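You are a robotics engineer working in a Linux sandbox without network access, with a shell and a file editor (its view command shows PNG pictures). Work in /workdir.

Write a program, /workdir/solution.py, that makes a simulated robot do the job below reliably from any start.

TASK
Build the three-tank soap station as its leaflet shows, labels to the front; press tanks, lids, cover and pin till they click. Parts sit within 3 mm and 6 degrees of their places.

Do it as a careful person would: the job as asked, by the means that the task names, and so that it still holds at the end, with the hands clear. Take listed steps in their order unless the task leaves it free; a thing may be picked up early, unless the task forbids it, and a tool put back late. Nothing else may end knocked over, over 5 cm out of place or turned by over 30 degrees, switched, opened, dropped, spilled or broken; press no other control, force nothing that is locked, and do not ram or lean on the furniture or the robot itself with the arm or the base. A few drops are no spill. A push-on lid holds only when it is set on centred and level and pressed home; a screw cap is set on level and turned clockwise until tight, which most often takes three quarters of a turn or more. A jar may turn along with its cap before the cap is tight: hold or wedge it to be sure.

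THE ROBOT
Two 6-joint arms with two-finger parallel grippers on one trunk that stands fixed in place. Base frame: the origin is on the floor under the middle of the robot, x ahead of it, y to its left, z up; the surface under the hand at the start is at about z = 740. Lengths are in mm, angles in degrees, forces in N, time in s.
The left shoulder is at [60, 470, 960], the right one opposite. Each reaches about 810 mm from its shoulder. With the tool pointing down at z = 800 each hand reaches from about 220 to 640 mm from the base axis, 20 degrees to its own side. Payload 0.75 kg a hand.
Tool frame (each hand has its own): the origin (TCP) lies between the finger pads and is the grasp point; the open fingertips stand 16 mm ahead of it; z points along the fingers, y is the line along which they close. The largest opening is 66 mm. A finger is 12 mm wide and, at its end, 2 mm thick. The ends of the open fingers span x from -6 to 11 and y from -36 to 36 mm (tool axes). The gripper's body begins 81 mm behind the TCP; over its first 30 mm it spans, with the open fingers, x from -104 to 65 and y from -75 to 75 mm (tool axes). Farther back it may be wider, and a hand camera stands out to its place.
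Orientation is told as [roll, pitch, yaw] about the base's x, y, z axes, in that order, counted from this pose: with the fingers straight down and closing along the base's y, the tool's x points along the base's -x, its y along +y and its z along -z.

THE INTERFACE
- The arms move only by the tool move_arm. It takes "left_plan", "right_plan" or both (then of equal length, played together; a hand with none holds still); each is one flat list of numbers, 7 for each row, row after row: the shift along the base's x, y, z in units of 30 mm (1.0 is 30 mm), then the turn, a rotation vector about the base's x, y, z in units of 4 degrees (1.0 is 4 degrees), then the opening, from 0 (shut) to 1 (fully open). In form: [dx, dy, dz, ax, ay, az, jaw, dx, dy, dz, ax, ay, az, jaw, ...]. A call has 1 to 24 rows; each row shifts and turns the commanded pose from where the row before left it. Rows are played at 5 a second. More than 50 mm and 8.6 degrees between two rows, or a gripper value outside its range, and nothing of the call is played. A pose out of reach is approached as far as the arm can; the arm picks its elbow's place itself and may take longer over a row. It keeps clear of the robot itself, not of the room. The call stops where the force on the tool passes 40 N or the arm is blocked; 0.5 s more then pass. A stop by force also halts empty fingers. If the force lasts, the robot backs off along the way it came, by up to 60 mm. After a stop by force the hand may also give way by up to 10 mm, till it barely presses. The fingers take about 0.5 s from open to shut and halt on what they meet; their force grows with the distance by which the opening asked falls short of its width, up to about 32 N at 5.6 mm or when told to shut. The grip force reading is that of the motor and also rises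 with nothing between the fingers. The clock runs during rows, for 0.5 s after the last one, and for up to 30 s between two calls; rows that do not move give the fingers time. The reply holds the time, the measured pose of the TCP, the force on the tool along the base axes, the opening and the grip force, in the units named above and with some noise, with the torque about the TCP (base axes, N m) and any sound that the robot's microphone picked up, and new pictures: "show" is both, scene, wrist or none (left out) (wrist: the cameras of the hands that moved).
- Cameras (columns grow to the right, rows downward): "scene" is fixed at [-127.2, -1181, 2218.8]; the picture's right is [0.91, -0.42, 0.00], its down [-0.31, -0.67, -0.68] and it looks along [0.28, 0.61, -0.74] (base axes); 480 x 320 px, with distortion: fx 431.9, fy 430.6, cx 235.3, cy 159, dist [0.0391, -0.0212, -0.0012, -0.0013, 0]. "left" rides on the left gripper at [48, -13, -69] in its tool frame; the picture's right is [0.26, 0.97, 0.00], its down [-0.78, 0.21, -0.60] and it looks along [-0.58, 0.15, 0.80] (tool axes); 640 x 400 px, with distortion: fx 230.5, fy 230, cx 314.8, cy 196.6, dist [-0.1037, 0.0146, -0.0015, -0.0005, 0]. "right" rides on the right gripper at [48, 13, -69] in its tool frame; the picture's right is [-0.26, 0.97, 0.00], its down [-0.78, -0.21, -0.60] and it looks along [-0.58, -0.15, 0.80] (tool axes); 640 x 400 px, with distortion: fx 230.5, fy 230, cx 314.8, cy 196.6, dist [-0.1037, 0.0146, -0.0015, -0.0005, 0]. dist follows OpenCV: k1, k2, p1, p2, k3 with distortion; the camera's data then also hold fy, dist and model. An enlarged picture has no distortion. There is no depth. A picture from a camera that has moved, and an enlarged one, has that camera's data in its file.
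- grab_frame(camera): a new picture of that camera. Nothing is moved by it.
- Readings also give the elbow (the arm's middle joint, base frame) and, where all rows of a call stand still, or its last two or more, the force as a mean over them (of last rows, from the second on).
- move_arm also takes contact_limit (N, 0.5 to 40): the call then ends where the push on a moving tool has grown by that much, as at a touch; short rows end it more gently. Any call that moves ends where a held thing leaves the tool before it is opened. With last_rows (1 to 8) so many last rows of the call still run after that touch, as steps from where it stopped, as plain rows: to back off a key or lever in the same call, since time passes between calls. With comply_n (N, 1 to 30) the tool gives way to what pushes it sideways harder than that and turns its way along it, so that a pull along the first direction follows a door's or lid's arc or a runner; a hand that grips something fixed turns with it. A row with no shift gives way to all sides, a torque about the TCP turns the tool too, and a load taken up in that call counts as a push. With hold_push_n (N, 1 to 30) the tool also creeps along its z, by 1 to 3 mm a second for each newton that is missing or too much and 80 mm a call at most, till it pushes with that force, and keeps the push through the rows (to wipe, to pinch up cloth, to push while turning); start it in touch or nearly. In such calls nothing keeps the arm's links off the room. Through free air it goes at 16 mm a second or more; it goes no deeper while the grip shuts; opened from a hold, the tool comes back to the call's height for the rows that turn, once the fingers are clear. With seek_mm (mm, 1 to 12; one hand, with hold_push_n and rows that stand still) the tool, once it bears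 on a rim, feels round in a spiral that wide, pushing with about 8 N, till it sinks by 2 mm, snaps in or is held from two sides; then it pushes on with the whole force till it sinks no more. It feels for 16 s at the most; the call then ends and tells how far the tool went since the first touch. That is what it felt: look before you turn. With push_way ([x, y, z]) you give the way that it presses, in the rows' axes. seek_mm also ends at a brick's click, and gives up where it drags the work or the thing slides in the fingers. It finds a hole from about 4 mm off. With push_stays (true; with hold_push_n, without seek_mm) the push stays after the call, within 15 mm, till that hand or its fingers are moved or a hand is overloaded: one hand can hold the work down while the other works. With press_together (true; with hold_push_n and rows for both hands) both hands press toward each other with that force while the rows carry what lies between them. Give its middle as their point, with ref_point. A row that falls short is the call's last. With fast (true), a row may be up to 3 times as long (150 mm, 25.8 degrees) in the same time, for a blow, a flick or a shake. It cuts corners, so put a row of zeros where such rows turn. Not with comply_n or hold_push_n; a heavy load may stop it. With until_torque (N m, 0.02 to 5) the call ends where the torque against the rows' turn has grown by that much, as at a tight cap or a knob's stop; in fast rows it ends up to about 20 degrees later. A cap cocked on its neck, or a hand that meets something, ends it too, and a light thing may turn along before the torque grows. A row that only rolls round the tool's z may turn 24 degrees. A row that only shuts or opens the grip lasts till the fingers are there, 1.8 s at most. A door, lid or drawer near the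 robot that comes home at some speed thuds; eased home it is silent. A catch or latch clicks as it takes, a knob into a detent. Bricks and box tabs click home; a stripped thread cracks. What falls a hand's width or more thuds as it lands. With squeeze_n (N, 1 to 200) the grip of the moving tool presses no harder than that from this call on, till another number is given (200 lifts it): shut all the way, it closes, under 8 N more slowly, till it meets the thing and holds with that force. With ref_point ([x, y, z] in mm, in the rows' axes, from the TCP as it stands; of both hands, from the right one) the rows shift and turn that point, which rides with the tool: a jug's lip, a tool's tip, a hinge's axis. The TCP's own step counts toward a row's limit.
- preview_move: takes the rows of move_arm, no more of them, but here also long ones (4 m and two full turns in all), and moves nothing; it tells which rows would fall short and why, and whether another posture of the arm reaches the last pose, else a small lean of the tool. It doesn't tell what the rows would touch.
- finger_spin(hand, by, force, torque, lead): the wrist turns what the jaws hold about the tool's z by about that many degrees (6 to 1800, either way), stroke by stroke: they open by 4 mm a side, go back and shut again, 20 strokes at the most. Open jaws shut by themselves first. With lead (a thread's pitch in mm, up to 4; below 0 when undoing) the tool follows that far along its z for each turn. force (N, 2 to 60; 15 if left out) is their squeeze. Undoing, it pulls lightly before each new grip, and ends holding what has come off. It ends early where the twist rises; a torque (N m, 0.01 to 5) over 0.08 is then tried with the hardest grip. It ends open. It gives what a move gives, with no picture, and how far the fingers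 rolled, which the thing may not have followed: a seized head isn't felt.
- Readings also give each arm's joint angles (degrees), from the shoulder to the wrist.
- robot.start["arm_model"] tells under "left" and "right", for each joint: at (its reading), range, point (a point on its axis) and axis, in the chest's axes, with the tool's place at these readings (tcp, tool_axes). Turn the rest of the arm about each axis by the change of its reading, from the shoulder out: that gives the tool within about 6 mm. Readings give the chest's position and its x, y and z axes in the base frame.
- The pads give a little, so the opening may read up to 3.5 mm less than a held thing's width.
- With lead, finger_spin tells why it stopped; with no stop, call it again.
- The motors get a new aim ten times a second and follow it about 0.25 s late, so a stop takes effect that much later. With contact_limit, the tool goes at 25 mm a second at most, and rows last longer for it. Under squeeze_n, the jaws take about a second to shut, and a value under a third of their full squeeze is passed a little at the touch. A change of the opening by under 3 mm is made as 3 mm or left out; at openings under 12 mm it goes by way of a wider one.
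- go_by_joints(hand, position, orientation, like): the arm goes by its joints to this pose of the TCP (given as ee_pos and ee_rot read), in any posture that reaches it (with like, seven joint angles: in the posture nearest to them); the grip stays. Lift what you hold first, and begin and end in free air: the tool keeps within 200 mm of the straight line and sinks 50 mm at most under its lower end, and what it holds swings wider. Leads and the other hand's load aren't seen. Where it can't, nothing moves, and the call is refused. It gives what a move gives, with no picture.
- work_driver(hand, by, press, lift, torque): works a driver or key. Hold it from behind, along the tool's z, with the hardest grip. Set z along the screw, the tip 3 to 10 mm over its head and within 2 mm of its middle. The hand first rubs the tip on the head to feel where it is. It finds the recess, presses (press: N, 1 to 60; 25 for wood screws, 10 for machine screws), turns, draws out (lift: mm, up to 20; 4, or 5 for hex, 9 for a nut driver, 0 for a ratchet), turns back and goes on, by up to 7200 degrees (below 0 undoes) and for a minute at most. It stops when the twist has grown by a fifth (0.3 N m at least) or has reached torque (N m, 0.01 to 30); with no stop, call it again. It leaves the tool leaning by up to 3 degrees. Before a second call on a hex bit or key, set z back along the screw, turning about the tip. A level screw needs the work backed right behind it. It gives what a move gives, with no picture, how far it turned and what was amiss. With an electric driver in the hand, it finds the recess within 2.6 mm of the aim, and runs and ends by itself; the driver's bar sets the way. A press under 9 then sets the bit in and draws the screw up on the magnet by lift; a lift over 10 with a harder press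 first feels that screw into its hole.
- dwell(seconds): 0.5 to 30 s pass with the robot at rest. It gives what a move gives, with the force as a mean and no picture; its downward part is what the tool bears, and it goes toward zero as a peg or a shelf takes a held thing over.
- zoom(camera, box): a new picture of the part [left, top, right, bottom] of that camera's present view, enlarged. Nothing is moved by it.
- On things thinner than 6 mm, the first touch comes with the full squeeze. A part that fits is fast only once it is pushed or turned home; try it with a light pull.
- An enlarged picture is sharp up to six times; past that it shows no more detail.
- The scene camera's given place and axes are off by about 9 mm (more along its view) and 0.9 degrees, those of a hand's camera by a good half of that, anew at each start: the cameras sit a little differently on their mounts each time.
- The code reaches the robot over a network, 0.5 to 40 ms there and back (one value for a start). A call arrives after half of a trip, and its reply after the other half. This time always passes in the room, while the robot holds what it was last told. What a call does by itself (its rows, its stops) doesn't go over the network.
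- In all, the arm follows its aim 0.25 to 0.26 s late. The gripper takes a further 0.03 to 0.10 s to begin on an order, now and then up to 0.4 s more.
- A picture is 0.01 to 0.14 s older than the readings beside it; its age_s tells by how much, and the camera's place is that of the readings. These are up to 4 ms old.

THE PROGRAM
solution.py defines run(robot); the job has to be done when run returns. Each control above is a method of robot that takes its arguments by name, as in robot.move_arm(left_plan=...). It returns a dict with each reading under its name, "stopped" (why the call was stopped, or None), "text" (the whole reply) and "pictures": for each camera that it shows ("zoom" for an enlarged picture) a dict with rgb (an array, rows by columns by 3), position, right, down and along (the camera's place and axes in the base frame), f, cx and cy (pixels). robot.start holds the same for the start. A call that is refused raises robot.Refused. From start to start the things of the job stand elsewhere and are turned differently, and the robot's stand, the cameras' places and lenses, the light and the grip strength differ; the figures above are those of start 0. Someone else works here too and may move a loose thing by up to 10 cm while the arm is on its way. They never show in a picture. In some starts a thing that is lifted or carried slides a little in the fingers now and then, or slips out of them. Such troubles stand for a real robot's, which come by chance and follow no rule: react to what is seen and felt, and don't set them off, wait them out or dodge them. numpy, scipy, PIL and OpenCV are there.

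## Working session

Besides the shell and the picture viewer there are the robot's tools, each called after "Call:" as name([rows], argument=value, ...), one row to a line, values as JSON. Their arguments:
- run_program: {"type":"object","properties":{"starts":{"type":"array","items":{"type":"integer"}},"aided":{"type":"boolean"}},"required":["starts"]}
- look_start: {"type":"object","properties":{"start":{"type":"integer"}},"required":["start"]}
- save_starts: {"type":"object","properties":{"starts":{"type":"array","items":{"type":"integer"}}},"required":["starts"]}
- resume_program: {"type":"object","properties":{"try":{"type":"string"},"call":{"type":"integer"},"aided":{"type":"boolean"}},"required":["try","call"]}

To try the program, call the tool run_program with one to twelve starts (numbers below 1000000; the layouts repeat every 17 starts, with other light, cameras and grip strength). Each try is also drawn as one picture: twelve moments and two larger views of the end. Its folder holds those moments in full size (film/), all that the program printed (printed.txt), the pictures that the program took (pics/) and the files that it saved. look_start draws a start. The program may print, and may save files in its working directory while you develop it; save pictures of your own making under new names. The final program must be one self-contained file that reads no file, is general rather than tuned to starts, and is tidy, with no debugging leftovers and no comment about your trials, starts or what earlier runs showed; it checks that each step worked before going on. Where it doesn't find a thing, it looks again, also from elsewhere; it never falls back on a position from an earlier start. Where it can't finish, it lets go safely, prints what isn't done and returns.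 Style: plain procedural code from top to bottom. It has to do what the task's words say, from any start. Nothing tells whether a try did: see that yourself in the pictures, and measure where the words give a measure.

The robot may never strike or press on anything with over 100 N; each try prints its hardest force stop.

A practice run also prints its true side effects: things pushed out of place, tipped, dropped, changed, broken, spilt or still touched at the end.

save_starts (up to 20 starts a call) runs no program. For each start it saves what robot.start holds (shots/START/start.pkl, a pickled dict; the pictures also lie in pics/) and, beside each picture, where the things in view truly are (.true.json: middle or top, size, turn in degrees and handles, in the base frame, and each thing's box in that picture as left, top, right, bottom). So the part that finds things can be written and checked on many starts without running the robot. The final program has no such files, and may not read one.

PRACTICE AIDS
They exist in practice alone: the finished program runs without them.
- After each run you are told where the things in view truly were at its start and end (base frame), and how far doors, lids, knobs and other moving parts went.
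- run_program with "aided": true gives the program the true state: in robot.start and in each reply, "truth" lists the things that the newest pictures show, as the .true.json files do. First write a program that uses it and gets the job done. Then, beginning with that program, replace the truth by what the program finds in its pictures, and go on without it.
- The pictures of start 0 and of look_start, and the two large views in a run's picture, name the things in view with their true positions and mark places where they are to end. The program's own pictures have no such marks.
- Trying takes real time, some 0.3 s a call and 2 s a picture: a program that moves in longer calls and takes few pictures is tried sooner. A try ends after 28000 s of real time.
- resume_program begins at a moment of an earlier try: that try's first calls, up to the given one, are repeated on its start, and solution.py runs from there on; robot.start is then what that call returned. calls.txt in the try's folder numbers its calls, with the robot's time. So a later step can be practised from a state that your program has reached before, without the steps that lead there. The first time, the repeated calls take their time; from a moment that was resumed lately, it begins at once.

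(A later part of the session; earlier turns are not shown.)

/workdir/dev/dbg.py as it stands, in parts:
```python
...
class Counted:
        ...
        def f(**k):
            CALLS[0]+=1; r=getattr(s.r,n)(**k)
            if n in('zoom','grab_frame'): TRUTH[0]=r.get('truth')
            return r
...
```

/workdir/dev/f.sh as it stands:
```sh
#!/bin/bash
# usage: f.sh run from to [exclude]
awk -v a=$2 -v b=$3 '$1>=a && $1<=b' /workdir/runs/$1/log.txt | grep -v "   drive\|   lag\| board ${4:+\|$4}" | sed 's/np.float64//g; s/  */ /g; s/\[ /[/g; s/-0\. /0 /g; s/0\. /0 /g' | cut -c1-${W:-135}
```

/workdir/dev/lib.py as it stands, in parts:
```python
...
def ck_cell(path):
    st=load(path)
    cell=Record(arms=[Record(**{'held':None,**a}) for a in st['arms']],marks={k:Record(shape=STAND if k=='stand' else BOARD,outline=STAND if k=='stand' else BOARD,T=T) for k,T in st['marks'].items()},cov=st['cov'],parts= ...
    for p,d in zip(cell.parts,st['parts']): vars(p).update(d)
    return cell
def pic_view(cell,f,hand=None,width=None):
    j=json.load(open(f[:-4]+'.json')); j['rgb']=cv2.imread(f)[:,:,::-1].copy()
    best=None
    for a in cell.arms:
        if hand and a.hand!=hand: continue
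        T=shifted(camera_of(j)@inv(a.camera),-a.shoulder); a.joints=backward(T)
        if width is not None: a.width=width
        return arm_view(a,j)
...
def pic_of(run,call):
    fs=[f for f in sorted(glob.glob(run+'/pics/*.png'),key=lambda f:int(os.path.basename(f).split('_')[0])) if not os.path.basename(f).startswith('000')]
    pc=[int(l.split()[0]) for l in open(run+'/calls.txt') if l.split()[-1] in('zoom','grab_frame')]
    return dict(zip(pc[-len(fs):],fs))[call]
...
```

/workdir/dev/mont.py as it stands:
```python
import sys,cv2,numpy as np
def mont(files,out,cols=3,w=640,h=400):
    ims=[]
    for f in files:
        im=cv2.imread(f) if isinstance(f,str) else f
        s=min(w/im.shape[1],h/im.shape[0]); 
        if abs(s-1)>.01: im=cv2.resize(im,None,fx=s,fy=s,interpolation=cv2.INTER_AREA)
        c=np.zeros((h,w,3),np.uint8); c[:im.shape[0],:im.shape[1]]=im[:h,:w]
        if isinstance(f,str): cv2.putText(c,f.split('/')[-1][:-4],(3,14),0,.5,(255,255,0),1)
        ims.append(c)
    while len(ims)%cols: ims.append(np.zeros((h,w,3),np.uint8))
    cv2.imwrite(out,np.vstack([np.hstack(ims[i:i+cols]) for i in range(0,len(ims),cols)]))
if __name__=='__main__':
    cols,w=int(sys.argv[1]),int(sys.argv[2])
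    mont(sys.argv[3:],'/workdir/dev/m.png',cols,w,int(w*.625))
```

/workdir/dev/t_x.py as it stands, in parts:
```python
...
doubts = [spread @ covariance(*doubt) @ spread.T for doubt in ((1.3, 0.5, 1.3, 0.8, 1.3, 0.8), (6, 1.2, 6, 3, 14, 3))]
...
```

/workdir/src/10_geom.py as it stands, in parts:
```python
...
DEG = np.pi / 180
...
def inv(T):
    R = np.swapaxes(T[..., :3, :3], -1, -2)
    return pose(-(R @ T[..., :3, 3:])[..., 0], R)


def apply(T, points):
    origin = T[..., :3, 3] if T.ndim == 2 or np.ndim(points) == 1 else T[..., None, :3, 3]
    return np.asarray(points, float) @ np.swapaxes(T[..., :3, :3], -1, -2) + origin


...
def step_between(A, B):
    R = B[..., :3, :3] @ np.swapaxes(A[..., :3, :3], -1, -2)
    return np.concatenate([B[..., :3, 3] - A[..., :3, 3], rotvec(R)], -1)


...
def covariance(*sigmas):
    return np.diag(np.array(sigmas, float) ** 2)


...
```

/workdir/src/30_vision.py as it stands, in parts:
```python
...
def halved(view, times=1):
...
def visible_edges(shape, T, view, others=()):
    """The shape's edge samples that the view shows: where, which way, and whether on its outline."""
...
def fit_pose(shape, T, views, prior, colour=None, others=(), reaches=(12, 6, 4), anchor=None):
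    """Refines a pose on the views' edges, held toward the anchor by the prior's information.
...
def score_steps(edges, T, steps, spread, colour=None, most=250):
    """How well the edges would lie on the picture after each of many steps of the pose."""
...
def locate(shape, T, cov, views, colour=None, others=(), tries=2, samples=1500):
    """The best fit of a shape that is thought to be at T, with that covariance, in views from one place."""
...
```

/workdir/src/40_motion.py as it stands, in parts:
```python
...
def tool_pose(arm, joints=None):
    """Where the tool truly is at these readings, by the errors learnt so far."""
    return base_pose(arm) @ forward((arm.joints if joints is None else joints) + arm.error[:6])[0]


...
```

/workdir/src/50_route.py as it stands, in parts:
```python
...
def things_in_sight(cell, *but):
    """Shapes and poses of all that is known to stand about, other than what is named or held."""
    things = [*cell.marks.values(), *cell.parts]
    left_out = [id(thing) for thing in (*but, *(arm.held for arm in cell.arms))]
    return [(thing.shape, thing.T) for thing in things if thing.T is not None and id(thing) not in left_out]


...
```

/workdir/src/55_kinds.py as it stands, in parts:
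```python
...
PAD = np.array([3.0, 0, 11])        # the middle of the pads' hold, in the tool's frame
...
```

View /workdir/dev/m.png

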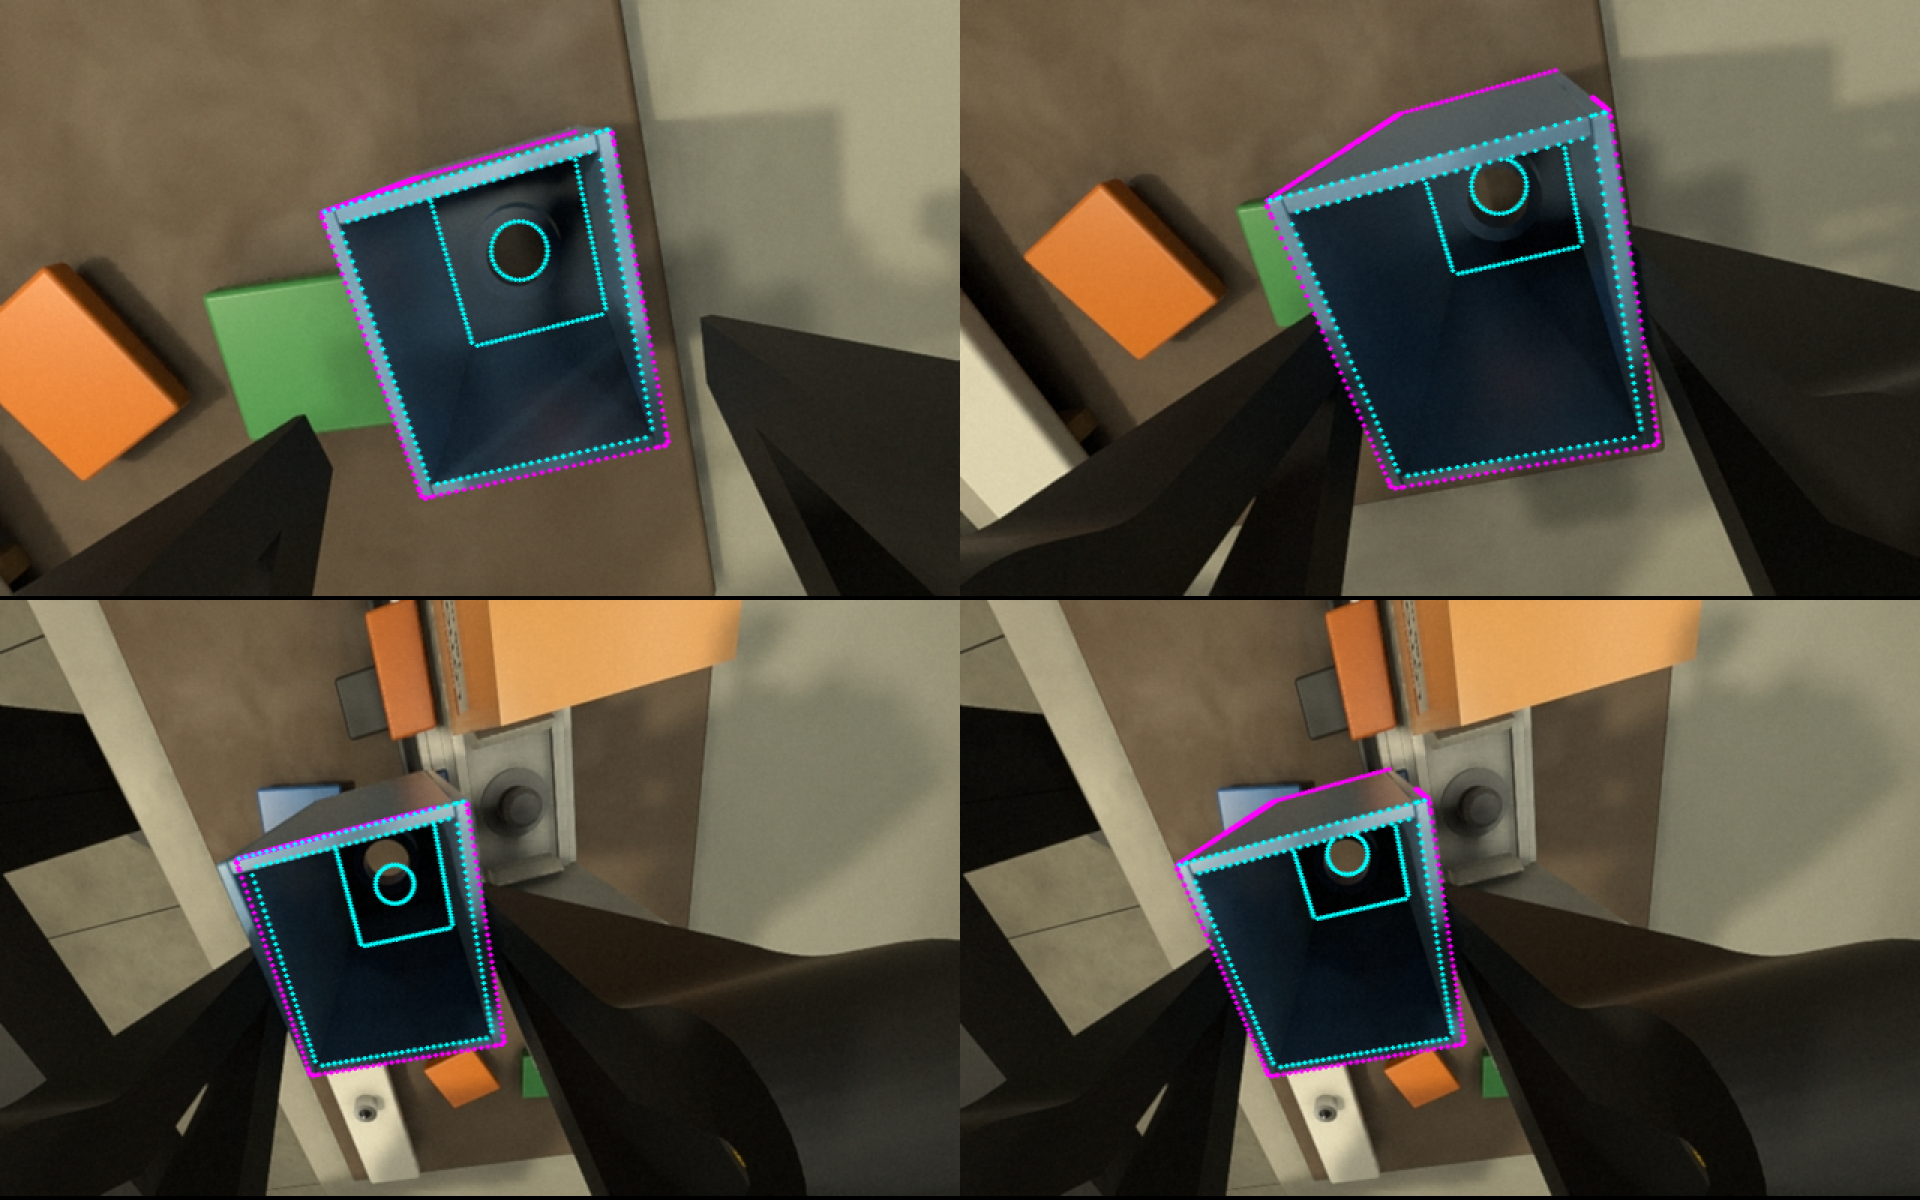

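```bash
cd /workdir; export OMP_NUM_THREADS=1 OPENBLAS_NUM_THREADS=1; cat >> dev/t_x.py <<'E'
for P in (T,f.matched):
    g=fit_pose(part.shape,P,vs,np.linalg.inv(doubts[0]),None,others,(4,)); print('plain',g.score,g.worth,g.count,step_between(ih,inv(tool)@g.T))
E
python3 dev/t_x.py | tail -2; grep -A1 "SLID" runs/02[456]_start*/log.txt | grep -v "^--" | sed 's/runs.//; s/.log.txt//; s/  */ /g; s/-0\. /0 /g; s/0\. /0 /g' | cut -c1-175
```

```text
plain 0.6152817385546637 412.05934893302083 1098 [-0.08 -0.17  0.26  0.04 -0.02  0.11]
plain 0.5184788814098372 305.76981178800133 1098 [-14.66  -0.46   1.29   0.37  -7.87   0.7 ]
024_start1:70 load drip pan 0.46 422 [-0.7 0.2 -0.1 0 -0.3 -0.2] 0.55 [-1.5 0.5 0.7 -0.4 -0.8 -0.6] SLID
024_start1-70 truth drip pan [-4.2 1.4 -1.8] tilt 0.6 0 yaw 0.6 off 0
024_start1:192 load soap pump 0.52 131 [-0.6 -0.1 -0.5 0 -0.1 0.1] 0.62 [-0.6 -0.5 -0.7 0.3 -0.3 0.5] SLID
024_start1-192 truth soap pump [-1.5 0.2 1.1] tilt 1.0 1 yaw 4.7 off [-4.8 -0.2 0 ]
024_start1:347 load green push plate 0.35 162 [ 1.3 -0.1 0.2 0.1 0 0 ] 0.4 [-1.9 -0.8 -1.3 1. -6.2 -0.2] SLID
024_start1-347 truth green push plate [-1.4 -0.1 -1.5] tilt 6.3 0 yaw 1.0 off [-4.6 0 0 ]
024_start1:1227 load lock pin 0.32 130 [ 0.1 -0.1 -0.2 0.1 0 -0.1] 0.43 [0 -0.2 -0.1 0.2 -2.4 -0.2] SLID
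024_start1-1227 truth lock pin [1.9 1.3 1. ] tilt 81.8 82 yaw 0.1 off [-4.9 -0.1 0 ]
024_start3:169 load lotion pump 0.3 217 [-0.5 -0.1 -0.2 0 -0.3 -0.2] 0.61 [-0.8 0.4 -0.3 0 -1.4 -1.1] SLID
024_start3-169 truth lotion pump [ 1.4 -0.7 0.4] tilt 77.5 78 yaw 17.7 off [-6.9 -1.6 0 ]
024_start3:318 load lotion pump 0.44 130 [-1. 0.1 -0.5 0 0 0 ] 0.54 [-1.3 0.3 -0.2 -0.2 0 -0.2] SLID
024_start3-318 truth lotion pump [-0.5 -0.9 0.7] tilt 76.7 77 yaw 9.5 off [-5.3 -0.9 0 ]
024_start4:175 load soap pump 0.25 220 [ 0.2 -0.1 0.2 0 -0.2 0 ] 0.65 [-1.8 -0.4 1.4 0.2 -4.8 -0.3] SLID
024_start4-175 truth soap pump [2.7 1.6 0.5] tilt 2.1 2 yaw 54.2 off [ 1.1 -1.4 0 ]
024_start4:226 load gel pump 0.52 126 [1.2 0 0.8 0 0.1 0 ] 0.64 [ 1.4 -0.3 0.8 0.3 0.4 0.4] SLID
024_start4-226 truth gel pump [ 2.2 -0.2 -0.1] tilt 0.6 1 yaw 59.2 off [ 1.2 -2.1 0 ]
024_start4:298 load lotion pump 0.28 131 [ 0.4 -0.1 0.1 0 0.1 0 ] 0.63 [ 1.9 0.2 -1. -0.2 0.9 -0.2] SLID
024_start4-298 truth lotion pump [3.8 0.7 0.7] tilt 0.3 0 yaw -74.9 off [ 0.4 -1.2 0 ]
024_start4:348 load orange push plate 0.36 137 [ 1.2 0 0.8 0 0.1 0.1] 0.48 [ 1.2 0 0.8 0.1 0 0.5] SLID
024_start4-348 truth orange push plate [ 2.3 -1. -1.7] tilt 0.4 0 yaw -0.2 off [ 0.5 -1.6 0 ]
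024_start4:353 load orange push plate 0.29 137 [-0.3 -0.1 0.6 0 -0.1 0.2] 0.61 [-2.1 -0.2 4.8 0.8 0.3 0 ] SLID
024_start4-353 truth orange push plate [ 1. 1.1 -1.2] tilt 1.2 0 yaw -0.7 off [ 0.5 -1.6 0 ]
024_start4:398 load blue push plate 0.47 161 [-0.4 0 0.4 -0.1 0.1 0 ] 0.59 [-0.7 0.1 0.8 -0.1 0 0.3] SLID
024_start4-398 truth blue push plate [ 5.6 -0.8 -0.4] tilt 90.4 90 yaw -1.3 off [ 0.5 -1.3 0 ]
024_start4:532 load green push plate 0.31 215 [-0.3 -0.2 0 0 0.1 0.2] 0.39 [-0.2 -0.5 0 0.1 0.3 0.7] SLID
024_start4-532 truth green push plate [ 1.3 -1.5 -0.6] tilt 89.7 90 yaw -0.4 off [ 0.5 -2.1 0 ]
024_start4:555 load green push plate 0.33 148 [ 0.1 0 -0.1 -0.1 -0.2 0.1] 0.49 [-0.2 0.1 0 -0.3 -0.7 0.4] SLID
024_start4-555 truth green push plate [ 3.4 -2.9 0.9] tilt 91.1 90 yaw -0.6 off [ 0.5 -2. 0 ]
024_start4:582 load green push plate 0.37 159 [-1.2 -0.1 -0.1 0 -0.3 0.1] 0.5 [-1.4 -0.4 0.5 0.2 0.6 0.3] SLID
024_start4-582 truth green push plate [ 1.8 2.6 -0.1] tilt 0.8 1 yaw -0.2 off [ 0.4 -2.2 0 ]
024_start4:635 load orange push plate 0.65 106 [ 0.9 -0.3 -1.1 0.2 0.3 -0.2] 0.79 [ 1.2 -0.4 -1.7 0.3 1. -0.2] SLID
024_start4-635 truth orange push plate [0.9 1.3 0 ] tilt 90.9 90 yaw -0.4 off [ 0.5 -1.8 0 ]
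025_start3:386 load blue push plate 0.61 157 [ 1.4 -0.3 5.2 0.2 5.5 0.1] 0.63 [ 1.4 -0.4 5.9 0.3 6.7 0.4] SLID
025_start3-386 truth blue push plate [1.1 1.4 0.2] tilt 83.6 83 yaw -0.5 off [-6.5 -2.3 0 ]
025_start3:704 load gel tank 0.38 840 [ 1.5 -0.5 1. 0.2 1.5 0.2] 0.44 [ 3.9 -0.5 3.3 0.1 3.6 0.2] SLID
025_start3-704 truth gel tank [-0.2 0.5 -0.7] tilt 3.7 4 yaw -0.6 off [-5.9 -1.3 0 ]
025_start3:920 load lotion tank 0.83 231 [ 1.4 -0.2 0.7 -0.1 -2.3 -0.1] 0.74 [ 1.6 -0.2 0.2 -0.1 -3.1 -0.3] SLID
025_start3-920 truth lotion tank [-0.8 0.2 -0.8] tilt 93.2 93 yaw -0.5 off [-5.5 -1.9 0 ]
025_start3:972 load lotion tank 0.5 984 [ 0.9 -0.8 1.2 0.4 1.4 0.2] 0.52 [ 0.9 -0.9 1.3 0.5 1.5 0.1] SLID
025_start3-972 truth lotion tank [ 0.6 1.1 -0.6] tilt 0.6 2 yaw -0.0 off [-5.4 -1.6 0 ]
025_start6:433 load green push plate 0.62 84 [ 2.3 0.1 -0.2 0 0.2 -0.1] 0.55 [ 1. 0.1 -1.8 0.1 -3.2 -0.2] SLID
025_start6-433 truth green push plate [0.4 1.8 0.4] tilt 3.1 1 yaw -0.4 off [ 0 -5.9 0 ]
025_start6:626 load soap tank 0.68 197 [ 0.6 -0.6 -8.2 0.1 2.8 -0.1] 0.65 [ 1.2 0.2 -9.8 -0.7 3.9 0.3] SLID
025_start6-626 truth soap tank [-1.2 2.4 0.2] tilt 3.3 4 yaw 0.0 off [ 0.5 -5.9 0 ]
026_start19:392 load blue push plate 0.32 161 [ 0.9 0.3 0.4 -0.1 0.5 0 ] 0.42 [ 1.9 -0.5 12.3 -0.2 10.4 -0.1] SLID
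026_start19-392 truth blue push plate [-1.2 -8.5 -7.3] tilt 10.4 1 yaw -0.5 off [-8.1 4.2 0 ]
026_start19:397 load blue push plate 0.29 147 [ 0 -0.2 -0.4 0 0 0.1] 0.5 [ -1. 0.5 -12. 0.1 -10 0.2] SLID
026_start19-397 truth blue push plate [ 0.4 -1.3 0.6] tilt 99.9 99 yaw 0.1 off [-7.7 3.7 0 ]
026_start19:538 load gel tank 0.3 1076 [ 3.6 1.3 0.6 -1.1 1.8 0.1] 0.39 [-10.7 1.3 1.7 -1. -5.9 0.6] SLID
026_start19-538 truth gel tank [ 0.8 -8.6 -4.8] tilt 7.6 1 yaw 0.1 off [-7.6 4. 0 ]
026_start22:677 load gel tank 0.37 1102 [-7.3 -0.6 -1.5 0.6 -3.6 -0.1] 0.37 [-7.8 -0.7 -1. 0.7 -3.7 0.1] SLID
026_start22-677 truth gel tank [-0.2 -3.5 -1.8] tilt 3.7 1 yaw 0.3 off [10.9 5.7 0 ]
026_start24:650 load gel tank 0.38 1098 [-11.7 0.8 0.2 -0.5 -6.4 0.4] 0.39 [-12.2 0.8 0.9 -0.5 -6.4 1. ] SLID
026_start24-650 truth gel tank [-0.3 -8.1 -5.2] tilt 7.8 0 yaw -0.7 off [-6.3 -3. 0 ]
026_start25:559 load soap tank 0.49 1055 [ 6.6 0.2 1.4 -0.1 3.3 0.2] 0.5 [ 6.8 0.2 1.5 -0.1 3.6 0.2] SLID
026_start25-559 truth soap tank [0 1.6 -0.8] tilt 3.5 3 yaw -0.6 off [ 0.2 -5.2 0 ]
026_start26:436 load green push plate 0.7 84 [ 0 0.1 -0.1 -0.1 0 0.1] 0.6 [-0.1 0.1 -0.2 -0.2 -0.2 0.1] SLID
026_start26-436 truth green push plate [-0.6 -0.7 0 ] tilt 0.3 0 yaw 0.6 off [-2.8 4.8 0 ]
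026_start26:441 load green push plate 0.45 168 [-0.1 -0.1 0.1 0 0 0 ] 0.41 [-0.6 0.4 1. -0.8 -0.6 -0.1] SLID
026_start26-441 truth green push plate [-1.3 -1.3 -1.3] tilt 1.1 0 yaw 0.2 off [-2.9 4.8 0 ]
```

```bash
cd /workdir; cat > dev/presses.py <<'E'
import re,sys,glob
for f in sys.argv[1:]:
    out=[]; cur=None
    for l in open(f+'/log.txt'):
        w=l.replace('[',' ').replace(']',' ').split()
        if len(w)<2: continue
        if w[1]=='CHECKPOINT': cur=[' '.join(w[2:])]; out.append(cur)
        elif cur is None: continue
        elif w[1]=='above': cur.append('|')
        elif w[1]=='push': cur.append('%s:%.0f'%(w[2].rstrip('0').rstrip('.') if '.' in w[2] else w[2],-float(w[5])))
        elif w[1]=='HEARD' and 'snap' in l: cur.append('SNAP')
        elif w[1]=='seat': cur.append('seat')
    print(f)
    for c in out:
        if any(k in c[0] for k in ('tank','lid','cover','pin')) and '|' in c: print('  ',c[0][:8],' '.join(c[c.index('|'):]))
E
python3 dev/presses.py runs/025_start3 runs/025_start6 runs/026_start17 runs/026_start19 runs/026_start22 runs/026_start24 | cut -c1-230
```

```text
runs/025_start3
   soap tan | 1.5:2 2:1 5:1 10:1 15:1 SNAP 20:-0 seat
   gel tank | 1.5:9 4:9 | 1.5:9 4:9 | 1.5:9 4:9 | 1.5:9 4:9 | 1.5:8 4:8 | 1.5:10 4:10 | 1.5:9 4:8 | 1.5:8 4:8 | 1.5:10 4:10 | 1.5:8 4:7 | 1.5:9 4:9 | 1.5:9 4:9 | 1.5:9 4:9 | 1.5:9 4:8 | 1.5:8 4:8 | 1.5:9 4:9 | 1.5:9 4:9 | 1.5:9 4:
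   gel tank | 1.5:5 4:5 | 1.5:5 4:5 | 1.5:5 4:5 | 1.5:5 4:5 | 1.5:4 4:5 | 1.5:6 4:6 | 1.5:5 4:5 | 1.5:5 4:4 | 1.5:6 4:6 | 1.5:4 4:4 | 1.5:4 2:12 5:2 10:2 15:1 20:2 24:1 5:2 10:2 15:2 20:2 24:1 27:2 30:2 1:1
   gel tank | 1.5:2 2:10 5:1 10:2 15:2 20:2 SNAP 24:-9 seat
   lotion t | 1.5:-8 2:0 5:-0 10:-1 15:-1 20:-2 SNAP 24:-2 seat
   lotion l | 1.5:0 2:0 5:-0 10:-0 15:-1 20:-1 SNAP 24:-2 1:0 5:2 10:1 15:2 20:2 24:2 27:2 30:2 seat
   soap lid | 1.5:1 2:0 5:0 10:-0 15:-0 20:-0 24:-0 27:-1 30:-1 5:-0 10:-0 15:-0 20:-0 24:-1 seat 1:1 5:2 10:2 15:2 SNAP 20:1 24:2 27:2 seat
   gel lid | 1.5:1 2:1 5:1 10:-0 15:-0 SNAP 20:-1 1:0 5:2 10:2 15:2 20:2 24:2 seat
   top cove | 1.5:6 4:6 | 1.5:-1 2:2 5:1 10:1 15:1 SNAP 20:-0 1:2 5:2 10:2 15:1 20:2 24:2 27:2 30:2 seat
   lock pin | 1.5:5 4:2 2:5 5:2 10:0 15:1 SNAP 20:-2 seat
runs/025_start6
   lotion t | 1.5:-3 2:1 5:1 10:0 15:0 SNAP 20:-0 seat
   soap tan | 1.5:-5 2:1 5:1 10:1 15:0 SNAP 20:-0 seat
   gel tank | 1.5:4 4:4 2:12 5:2 10:2 15:2 20:2 24:2 27:2 5:2 10:2 15:2 20:2 24:2 27:2 seat
   lotion l | 1.5:1 2:1 5:1 10:1 15:0 SNAP 20:-0 1:0 5:2 10:2 15:2 20:2 24:2 27:2 30:2 seat
   soap lid | 1.5:-0 2:-0 5:-0 10:-0 15:-1 SNAP 20:-1 1:-0 5:2 10:1 SNAP 15:1 20:2 24:2 27:2 30:2 seat
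   gel lid | 1.5:1 2:1 5:1 10:1 15:1 SNAP 20:-1 1:1 5:2 10:2 15:2 20:2 24:2 27:2 30:2 seat
   top cove | 1.5:-1 2:2 5:2 10:2 SNAP 15:1 1:2 5:2 10:2 15:2 20:2 24:2 27:2 30:2 seat
   lock pin | 1.5:4 4:2 2:5 5:2 10:1 SNAP 15:-2 seat
runs/026_start17
   lotion t | 1.5:-1 2:0 5:0 10:0 15:0 SNAP 20:-1 seat
   soap tan | 1.5:-4 2:0 5:1 10:0 15:0 SNAP 20:-0 seat
   gel tank | 1.5:6 4:6 | 1.5:-3 2:0 5:-0 10:-0 15:-0 SNAP 20:-1 seat
   lotion l | 1.5:0 2:0 5:0 10:0 SNAP 15:-1 1:2 5:2 10:2 15:2 20:2 24:2 27:2 30:2 seat
   soap lid | 1.5:1 2:0 5:-0 10:-0 SNAP 15:-1 1:1 5:2 10:2 15:2 20:2 24:2 27:2 30:2 seat
   gel lid | 1.5:0 2:0 5:0 10:0 SNAP 15:-1 1:0 5:2 10:2 15:2 20:2 24:2 27:2 seat
   top cove | 1.5:-2 2:2 5:2 SNAP 10:1 15:1 1:2 5:2 10:2 15:2 20:2 24:2 27:2 30:2 seat
   lock pin | 1.5:4 2:5 5:2 SNAP 10:-3 15:-1 seat
runs/026_start19
   lotion t | 1.5:-4 2:2 5:1 10:1 15:1 SNAP 20:-0 seat
   soap tan | 1.5:-1 2:-0 5:-1 10:-1 15:-1 SNAP 20:-2 SNAP seat
   gel tank | 1.5:-2 2:1 5:1 10:0 15:0 20:-0 SNAP 24:-1 seat
   lotion l | 1.5:1 2:1 5:1 10:1 SNAP 15:-0 1:1 5:2 10:2 15:2 20:2 24:2 seat
   soap lid | 1.5:1 2:1 5:1 10:1 SNAP 15:-0 1:-0 5:2 10:2 15:1 20:2 24:2 27:2 seat
   gel lid | 1.5:-0 2:-0 5:-0 10:-0 15:-1 SNAP 20:-1 1:-0 5:2 SNAP 10:1 15:2 20:2 24:2 27:2 30:2 seat
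   top cove | 1.5:-2 2:2 5:2 10:2 SNAP 15:1 1:2 5:2 10:2 15:2 20:2 24:2 27:2 30:2 seat
   lock pin | 1.5:-1 2:3 5:2 10:0 SNAP 15:-2 seat
runs/026_start22
   lotion t | 1.5:-2 2:-0 5:0 10:-0 SNAP 15:-1 seat
   soap tan | 1.5:-2 2:2 5:2 10:2 SNAP 15:1 seat
   gel tank | 1.5:5 4:5 | 1.5:4 2:12 5:2 10:2 15:2 20:2 24:2 27:2 30:2 5:2 10:2 15:2 20:2 24:2 27:2 30:2 seat
   lotion l | 1.5:0 2:-0 5:0 10:0 15:0 SNAP 20:-0 1:1 5:2 10:2 15:2 20:2 24:2 27:2 seat
   soap lid | 1.5:3 2:3 5:-1 10:0 15:0 SNAP 20:-0 1:1 5:2 10:2 15:2 20:2 24:2 27:2 30:2 seat
   gel lid | 1.5:0 2:0 5:0 10:0 SNAP 15:-1 1:2 5:2 10:2 SNAP 15:1 20:2 24:2 27:2 30:2 seat
   top cove | 1.5:7 4:7 | 1.5:-2 2:2 5:2 SNAP 10:0 15:0 1:2 5:2 10:2 15:2 20:2 24:2 27:2 30:2 seat
   lock pin | 1.5:3 2:6 5:0 10:1 SNAP 15:-2 seat
runs/026_start24
   lotion t | 1.5:-0 2:0 5:0 10:-0 15:-0 20:-0 24:-0 27:-0 30:-1 5:0 10:-0 15:-0 20:-0 24:-0 27:-1 30:-1 seat
   soap tan | 1.5:-4 2:0 5:-0 10:-1 15:-1 SNAP 20:-2 seat
   gel tank | 1.5:4 4:4 | 1.5:4 2:11 5:2 10:2 15:2 20:2 24:2 27:2 30:1 5:2 10:2 15:2 20:2 24:2 27:2 30:2 seat seat seat
   gel tank | 1.5:-3 2:1 5:1 10:1 15:0 SNAP 20:-1 seat
   lotion l | 1.5:-4 2:-5 5:-5 10:-5 15:-24 20:-37 24:-46 27:-60 30:-68 5:-14 10:-15 15:-23 20:-38 24:-56 27:-68 30:-68 seat seat seat
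   soap lid | 1.5:0 2:1 5:0 10:-0 15:-0 20:-0 24:-0 SNAP 27:-1 1:0 5:2 10:2 SNAP 15:1 20:2 24:2 27:2 seat
   gel lid | 1.5:0 2:1 5:1 10:0 15:0 SNAP 20:-2 1:1 5:2 10:2 15:2 20:1 24:2 27:2 30:2 seat
```

```bash
cd /workdir; export OMP_NUM_THREADS=1 OPENBLAS_NUM_THREADS=1; cat > dev/t_load.py <<'E'
exec(open('/workdir/dev/lib.py').read())
def events(R):
    ck=None; out=[]; plan=None
    for l in open(R+'/log.txt'):
        w=l.split()
        if len(w)<2: continue
        if w[1]=='CHECKPOINT': ck=int(w[0])
        elif w[1]=='plan': plan=l.split("[('")[1]
        elif w[1]=='width': out.append(dict(ck=ck,hand=plan.split("'")[0],width=float(w[2]),gw=float(w[3]),loads=[]))
        elif w[1]=='load': out[-1]['name']=' '.join(w[2:4]) if w[3]!='push' else ' '.join(w[2:5]); out[-1]['loads'].append((int(w[0]),'SLID' in l))
    return out
def doubts_of(tool,T):
    spread = np.kron(np.eye(2), tool[:3, :3])
    spread[:3, 3:] = np.cross(tool[:3, :3].T, T[:3, 3] - apply(tool, PAD)).T * DEG
    return [spread @ covariance(*doubt) @ spread.T for doubt in ((1.3, 0.5, 1.3, 0.8, 1.3, 0.8), (6, 1.2, 6, 3, 14, 3))]
np.set_printoptions(precision=1)
for a in sys.argv[1:]:
    R,call=a.split(':'); R='runs/'+R; call=int(call)
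    ev=[e for e in events(R) if any(c==call for c,_ in e['loads'])][0]
    cell=ck_cell(R+'/ck_%04d.pkl'%ev['ck']); part=[p for p in cell.parts if p.name==ev['name']][0]; arm=cell.arms[ev['hand']=='right']; arm.held=part
    kinds=dict((int(l.split()[0]),l.split()[-1]) for l in open(R+'/calls.txt') if l[0].isdigit())
    ih=None
    for c,s in ev['loads']:
        vs=[pic_view(cell,pic_of(R,k),ev['hand'],ev['width']) for k in (c-1,c) if kinds[k] in('zoom','grab_frame')]
        tool=tool_pose(arm); others=things_in_sight(cell)
        if ih is None:
            G=part.kind.grips; c0=[tool@inv(g) for g in G.T[np.abs(G.width-ev['gw'])<.1]]
            sc=[]
            for T in c0:
                e=visible_edges(part.kind.sketch,T,halved(vs[0]),()); sc.append((score_steps(e,T,np.zeros((1,6)),3)[0]-.2)*np.sqrt(len(e.index)))
            f=max((locate(part.shape,c0[i],doubts_of(tool,c0[i])[0],vs,None,others,2) for i in np.argsort(sc)[::-1][:8]),key=lambda f:f.worth); ih=inv(tool)@f.T
            print(a,ev['name'],'first',round(f.score,2),f.count); continue
        T=tool@ih; line='  %d %s'%(c,'S' if s else ' ')
        for col in (part.colour,None):
            for d in doubts_of(tool,T):
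                f=locate(part.shape,T,d,vs,col,others,3); st=step_between(ih,inv(tool)@f.T); line+=' | %.2f %4d %s'%(f.score,f.worth,st[[0,2,4]])
        print(line,flush=True)
E
python3 dev/t_load.py 026_start24:650 026_start22:677 026_start19:538 026_start19:392 > /tmp/a.txt & python3 dev/t_load.py 026_start25:559 025_start3:704 025_start6:626 024_start1:347 025_start6:433; wait; cat /tmp/a.txt; dev/f.sh 025_start6 674 790 'push\|truth' | head -30
```

```text
026_start25:559 soap tank first 0.65 553
  559 S | 0.48  292 [6.  0.9 3. ] | 0.49  299 [6.2 1.  3.3] | 0.58  363 [5.  1.7 2.5] | 0.63  409 [6.3 1.  3.3]
  562   | 0.41  154 [6.  1.2 3.1] | 0.41  156 [6.  1.3 3.1] | 0.61  261 [5.9 1.2 3. ] | 0.60  259 [6.1 1.2 3.2]
025_start3:704 gel tank first 0.79 420
  704 S | 0.45  238 [4.2 3.7 3.5] | 0.45  238 [4.3 3.8 3.7] | 0.72  404 [4.2 3.8 3.6] | 0.72  405 [4.3 3.9 3.7]
  707   | 0.45  240 [4.2 3.8 3.6] | 0.45  240 [4.3 3.9 3.7] | 0.74  415 [4.3 3.9 3.6] | 0.73  415 [4.3 3.9 3.7]
  764   | 0.43  227 [6.7 6.1 5.7] | 0.43  226 [6.9 6.3 5.9] | 0.71  391 [6.7 6.3 5.8] | 0.40  132 [ 3.1 14.1  6.4]
  767   | 0.44  233 [6.6 6.1 5.7] | 0.45  238 [6.8 6.3 5.9] | 0.74  418 [6.7 6.2 5.8] | 0.74  419 [6.8 6.3 6. ]
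  796   | 0.50  142 [5.  4.8 4.3] | 0.34   72 [-1.  -1.3 -1. ] | 0.80  233 [5.  5.  4.4] | 0.80  233 [5.1 5.2 4.5]
025_start6:626 soap tank first 0.66 213
  626 S | 0.66   81 [ 1.6 -4.8  2.7] | 0.65   78 [ 2.2 -6.7  4.2] | 0.77  104 [ 1.6 -4.9  2.8] | 0.76   99 [ 2.1 -6.6  4.1]
024_start1:347 green push plate first 0.57 133
  347 S | 0.43   57 [-0.2  0.6  0.3] | 0.44   59 [-0.5  1.   0.3] | 0.57   82 [-0.3  0.8  0.2] | 0.57   73 [-1.   4.   2.6]
  352   | 0.40   48 [-0.   0.5  0.6] | 0.39   22 [ 5.6 -1.6  6.2] | 0.57   83 [ 1.5 -1.5 -0.1] | 0.51   44 [-1.9  2.  -0.2]
025_start6:433 green push plate first 0.64 130
  437   | 0.36   39 [0.2 0.3 1. ] | 0.35   36 [0.4 0.4 1.5] | 0.43   30 [-1.1  0.4 -0.2] | 0.45   57 [ 5.6  6.9 13.9]
  440   | 0.38   46 [ 0.9 -0.7  0.8] | 0.47   38 [ 3.2 -1.2  4.2] | 0.57   54 [ 0.4 -0.   0.2] | 0.52   77 [ 1.2 -0.9  1.1]
026_start24:650 gel tank first 0.66 549
  650 S | 0.29  119 [-0.4 -0.1 -0.4] | 0.39  226 [-14.9   0.9  -8.2] | 0.62  419 [-0.4 -0.  -0.3] | 0.62  419 [-0.4 -0.  -0.4]
  669   | 0.38  219 [-0.  -0.1 -0.1] | 0.38  218 [-0.1 -0.1 -0.2] | 0.61  411 [-0.  -0.1 -0.2] | 0.61  411 [-0.1 -0.1 -0.2]
  672   | 0.37  186 [-0.  -0.2 -0.2] | 0.37  186 [-0.  -0.2 -0.2] | 0.63  390 [-0.  -0.2 -0.2] | 0.63  390 [-0.  -0.2 -0.2]
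026_start22:677 gel tank first 0.58 541
  674   | 0.36  198 [0.2 0.3 0.2] | 0.32  153 [-6.8 -0.6 -3.8] | 0.57  358 [0.2 0.3 0.2] | 0.56  349 [-6.9 -0.6 -3.8]
  677 S | 0.36  200 [-6.2 -1.5 -3.7] | 0.36  201 [-6.7 -1.1 -3.8] | 0.50  284 [0.  0.1 0.1] | 0.45  232 [-5.3 -4.4 -3.9]
026_start19:538 gel tank first 0.68 539
  538 S | 0.31  134 [ 0.1 -0.   0. ] | 0.41  254 [-14.3   1.2  -7.8] | 0.61  393 [ 0.2 -0.   0.1] | 0.61  393 [0.2 0.  0.1]
  554   | 0.40  230 [ 0.1  0.  -0. ] | 0.40  230 [ 0.   0.1 -0. ] | 0.65  447 [ 0.1  0.1 -0. ] | 0.65  447 [ 0.1  0.1 -0. ]
  562   | 0.36   99 [0.2 0.2 0. ] | 0.37   99 [ 0.2  0.2 -0. ] | 0.67  236 [0.2 0.2 0. ] | 0.68  237 [0.2 0.2 0. ]
026_start19:392 blue push plate first 0.52 159
  397 S | 0.50   44 [ 0.9 -1.7  0.5] | 0.50   45 [ 1.7 -2.5  1.3] | 0.59   56 [ 0.9 -1.6  0.4] | 0.59   56 [ 1.5 -2.3  0.9]
674 stand right 0.54 1829 [0.4 0.6 0.5 0 0 -0.1] [1.1 1.2 0.5 0.1 0.1 0.4]
674 seat soap tank 0.4 1542 346 [2. 2.5 -1.7 0.2 0 5. ] [-2.2 -0.5 1.7]
674 CHECKPOINT gel tank
680 inspect gel tank 2 0.45 428 518 423 0
680 plan gel tank [('right', (46.0), 150, 0)]
684 stand right 0.0 0 [0 0 0 0 0 0.] [0.8 0.7 0.6 0.1 0.1 0.1]
685 take gel tank 0.52 420 [-0.7 -0.4 -1.3 0 0.2 0.1]
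693 at grip [-0.7 0.6 -0.8 0 -0.1 0.3]
694 width 44.9 46.0
697 load gel tank 0.43 420 [1. -0.3 0.4 0 0 0 ] 0.43 [1. -0.3 0.5 -0.1 0 -0.1] 
701 stand right 0.49 1050 [-1.6 -0.2 -1. -0.1 0.1 0 ] [0.6 0.6 0.5 0.1 0.1 0.1]
701 load gel tank 0.41 840 [1.2 -0.5 0.6 0 0.1 0 ] 0.41 [1.1 -0.6 0.6 0 0 0 ] 
704 stand right 0.62 324 [0.1 -0.1 0 0 0 0 ] [0.5 0.5 0.5 0.1 0.1 0.1]
704 load gel tank 0.4 840 [1.2 -0.4 0.5 -0.1 0.1 0 ] 0.4 [1.2 -0.4 0.5 -0.1 0 0 ] 
708 above [0.5 -0.2 -0.2 0 -0.1 -0.2]
733 stand right 0.53 1839 [0.2 0.2 0.5 0 0 0 ] [1.1 1.2 0.5 0.1 0.1 0.4]
733 seat gel tank 0.41 1618 377 [0 0.3 1.9 0.1 -0.2 -0.7] [0.9 0.2 -0.7]
733 CHECKPOINT lotion lid
740 inspect lotion lid 2 0.49 141 141 25 1
740 plan lotion lid [('right', (46.0), 150, 0)]
744 stand right 0.0 0 [0 0 0 0 0 0.] [0.7 0.6 0.6 0.1 0.1 0.1]
745 take lotion lid 0.83 132 [0.6 0.2 -1.1 0.1 0.1 0.5]
748 at grip [0.6 -0.2 0.2 -0.1 -0.1 0 ]
749 width 44.8 46.0
752 load lotion lid 0.66 132 [-0.3 -0.4 -0.2 0 0.1 0 ] 0.67 [-0.2 -0.4 -0.1 -0.5 0.8 -0.1] 
757 stand right 0.55 1574 [-0.3 -0.3 -0.2 0 0.1 -0.1] [0.8 0.7 0.6 0.1 0.1 0.1]
757 load lotion lid 0.63 264 [-0.3 -0.5 -0.2 0 -0.1 0.1] 0.63 [-0.3 -0.5 -0.2 -0.2 -0.1 0 ] 
760 stand right 0.51 586 [0.1 -0.4 0.3 0 0 0 ] [0.5 0.5 0.5 0.1 0.1 0.1]
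760 load lotion lid 0.54 264 [0.1 -0.3 -0.5 -0.3 0 -0.3] 0.55 [0.2 0 -0.7 -1.5 0 -1. ] 
761 above [-0.6 0.4 0 0 0 0.2]
```

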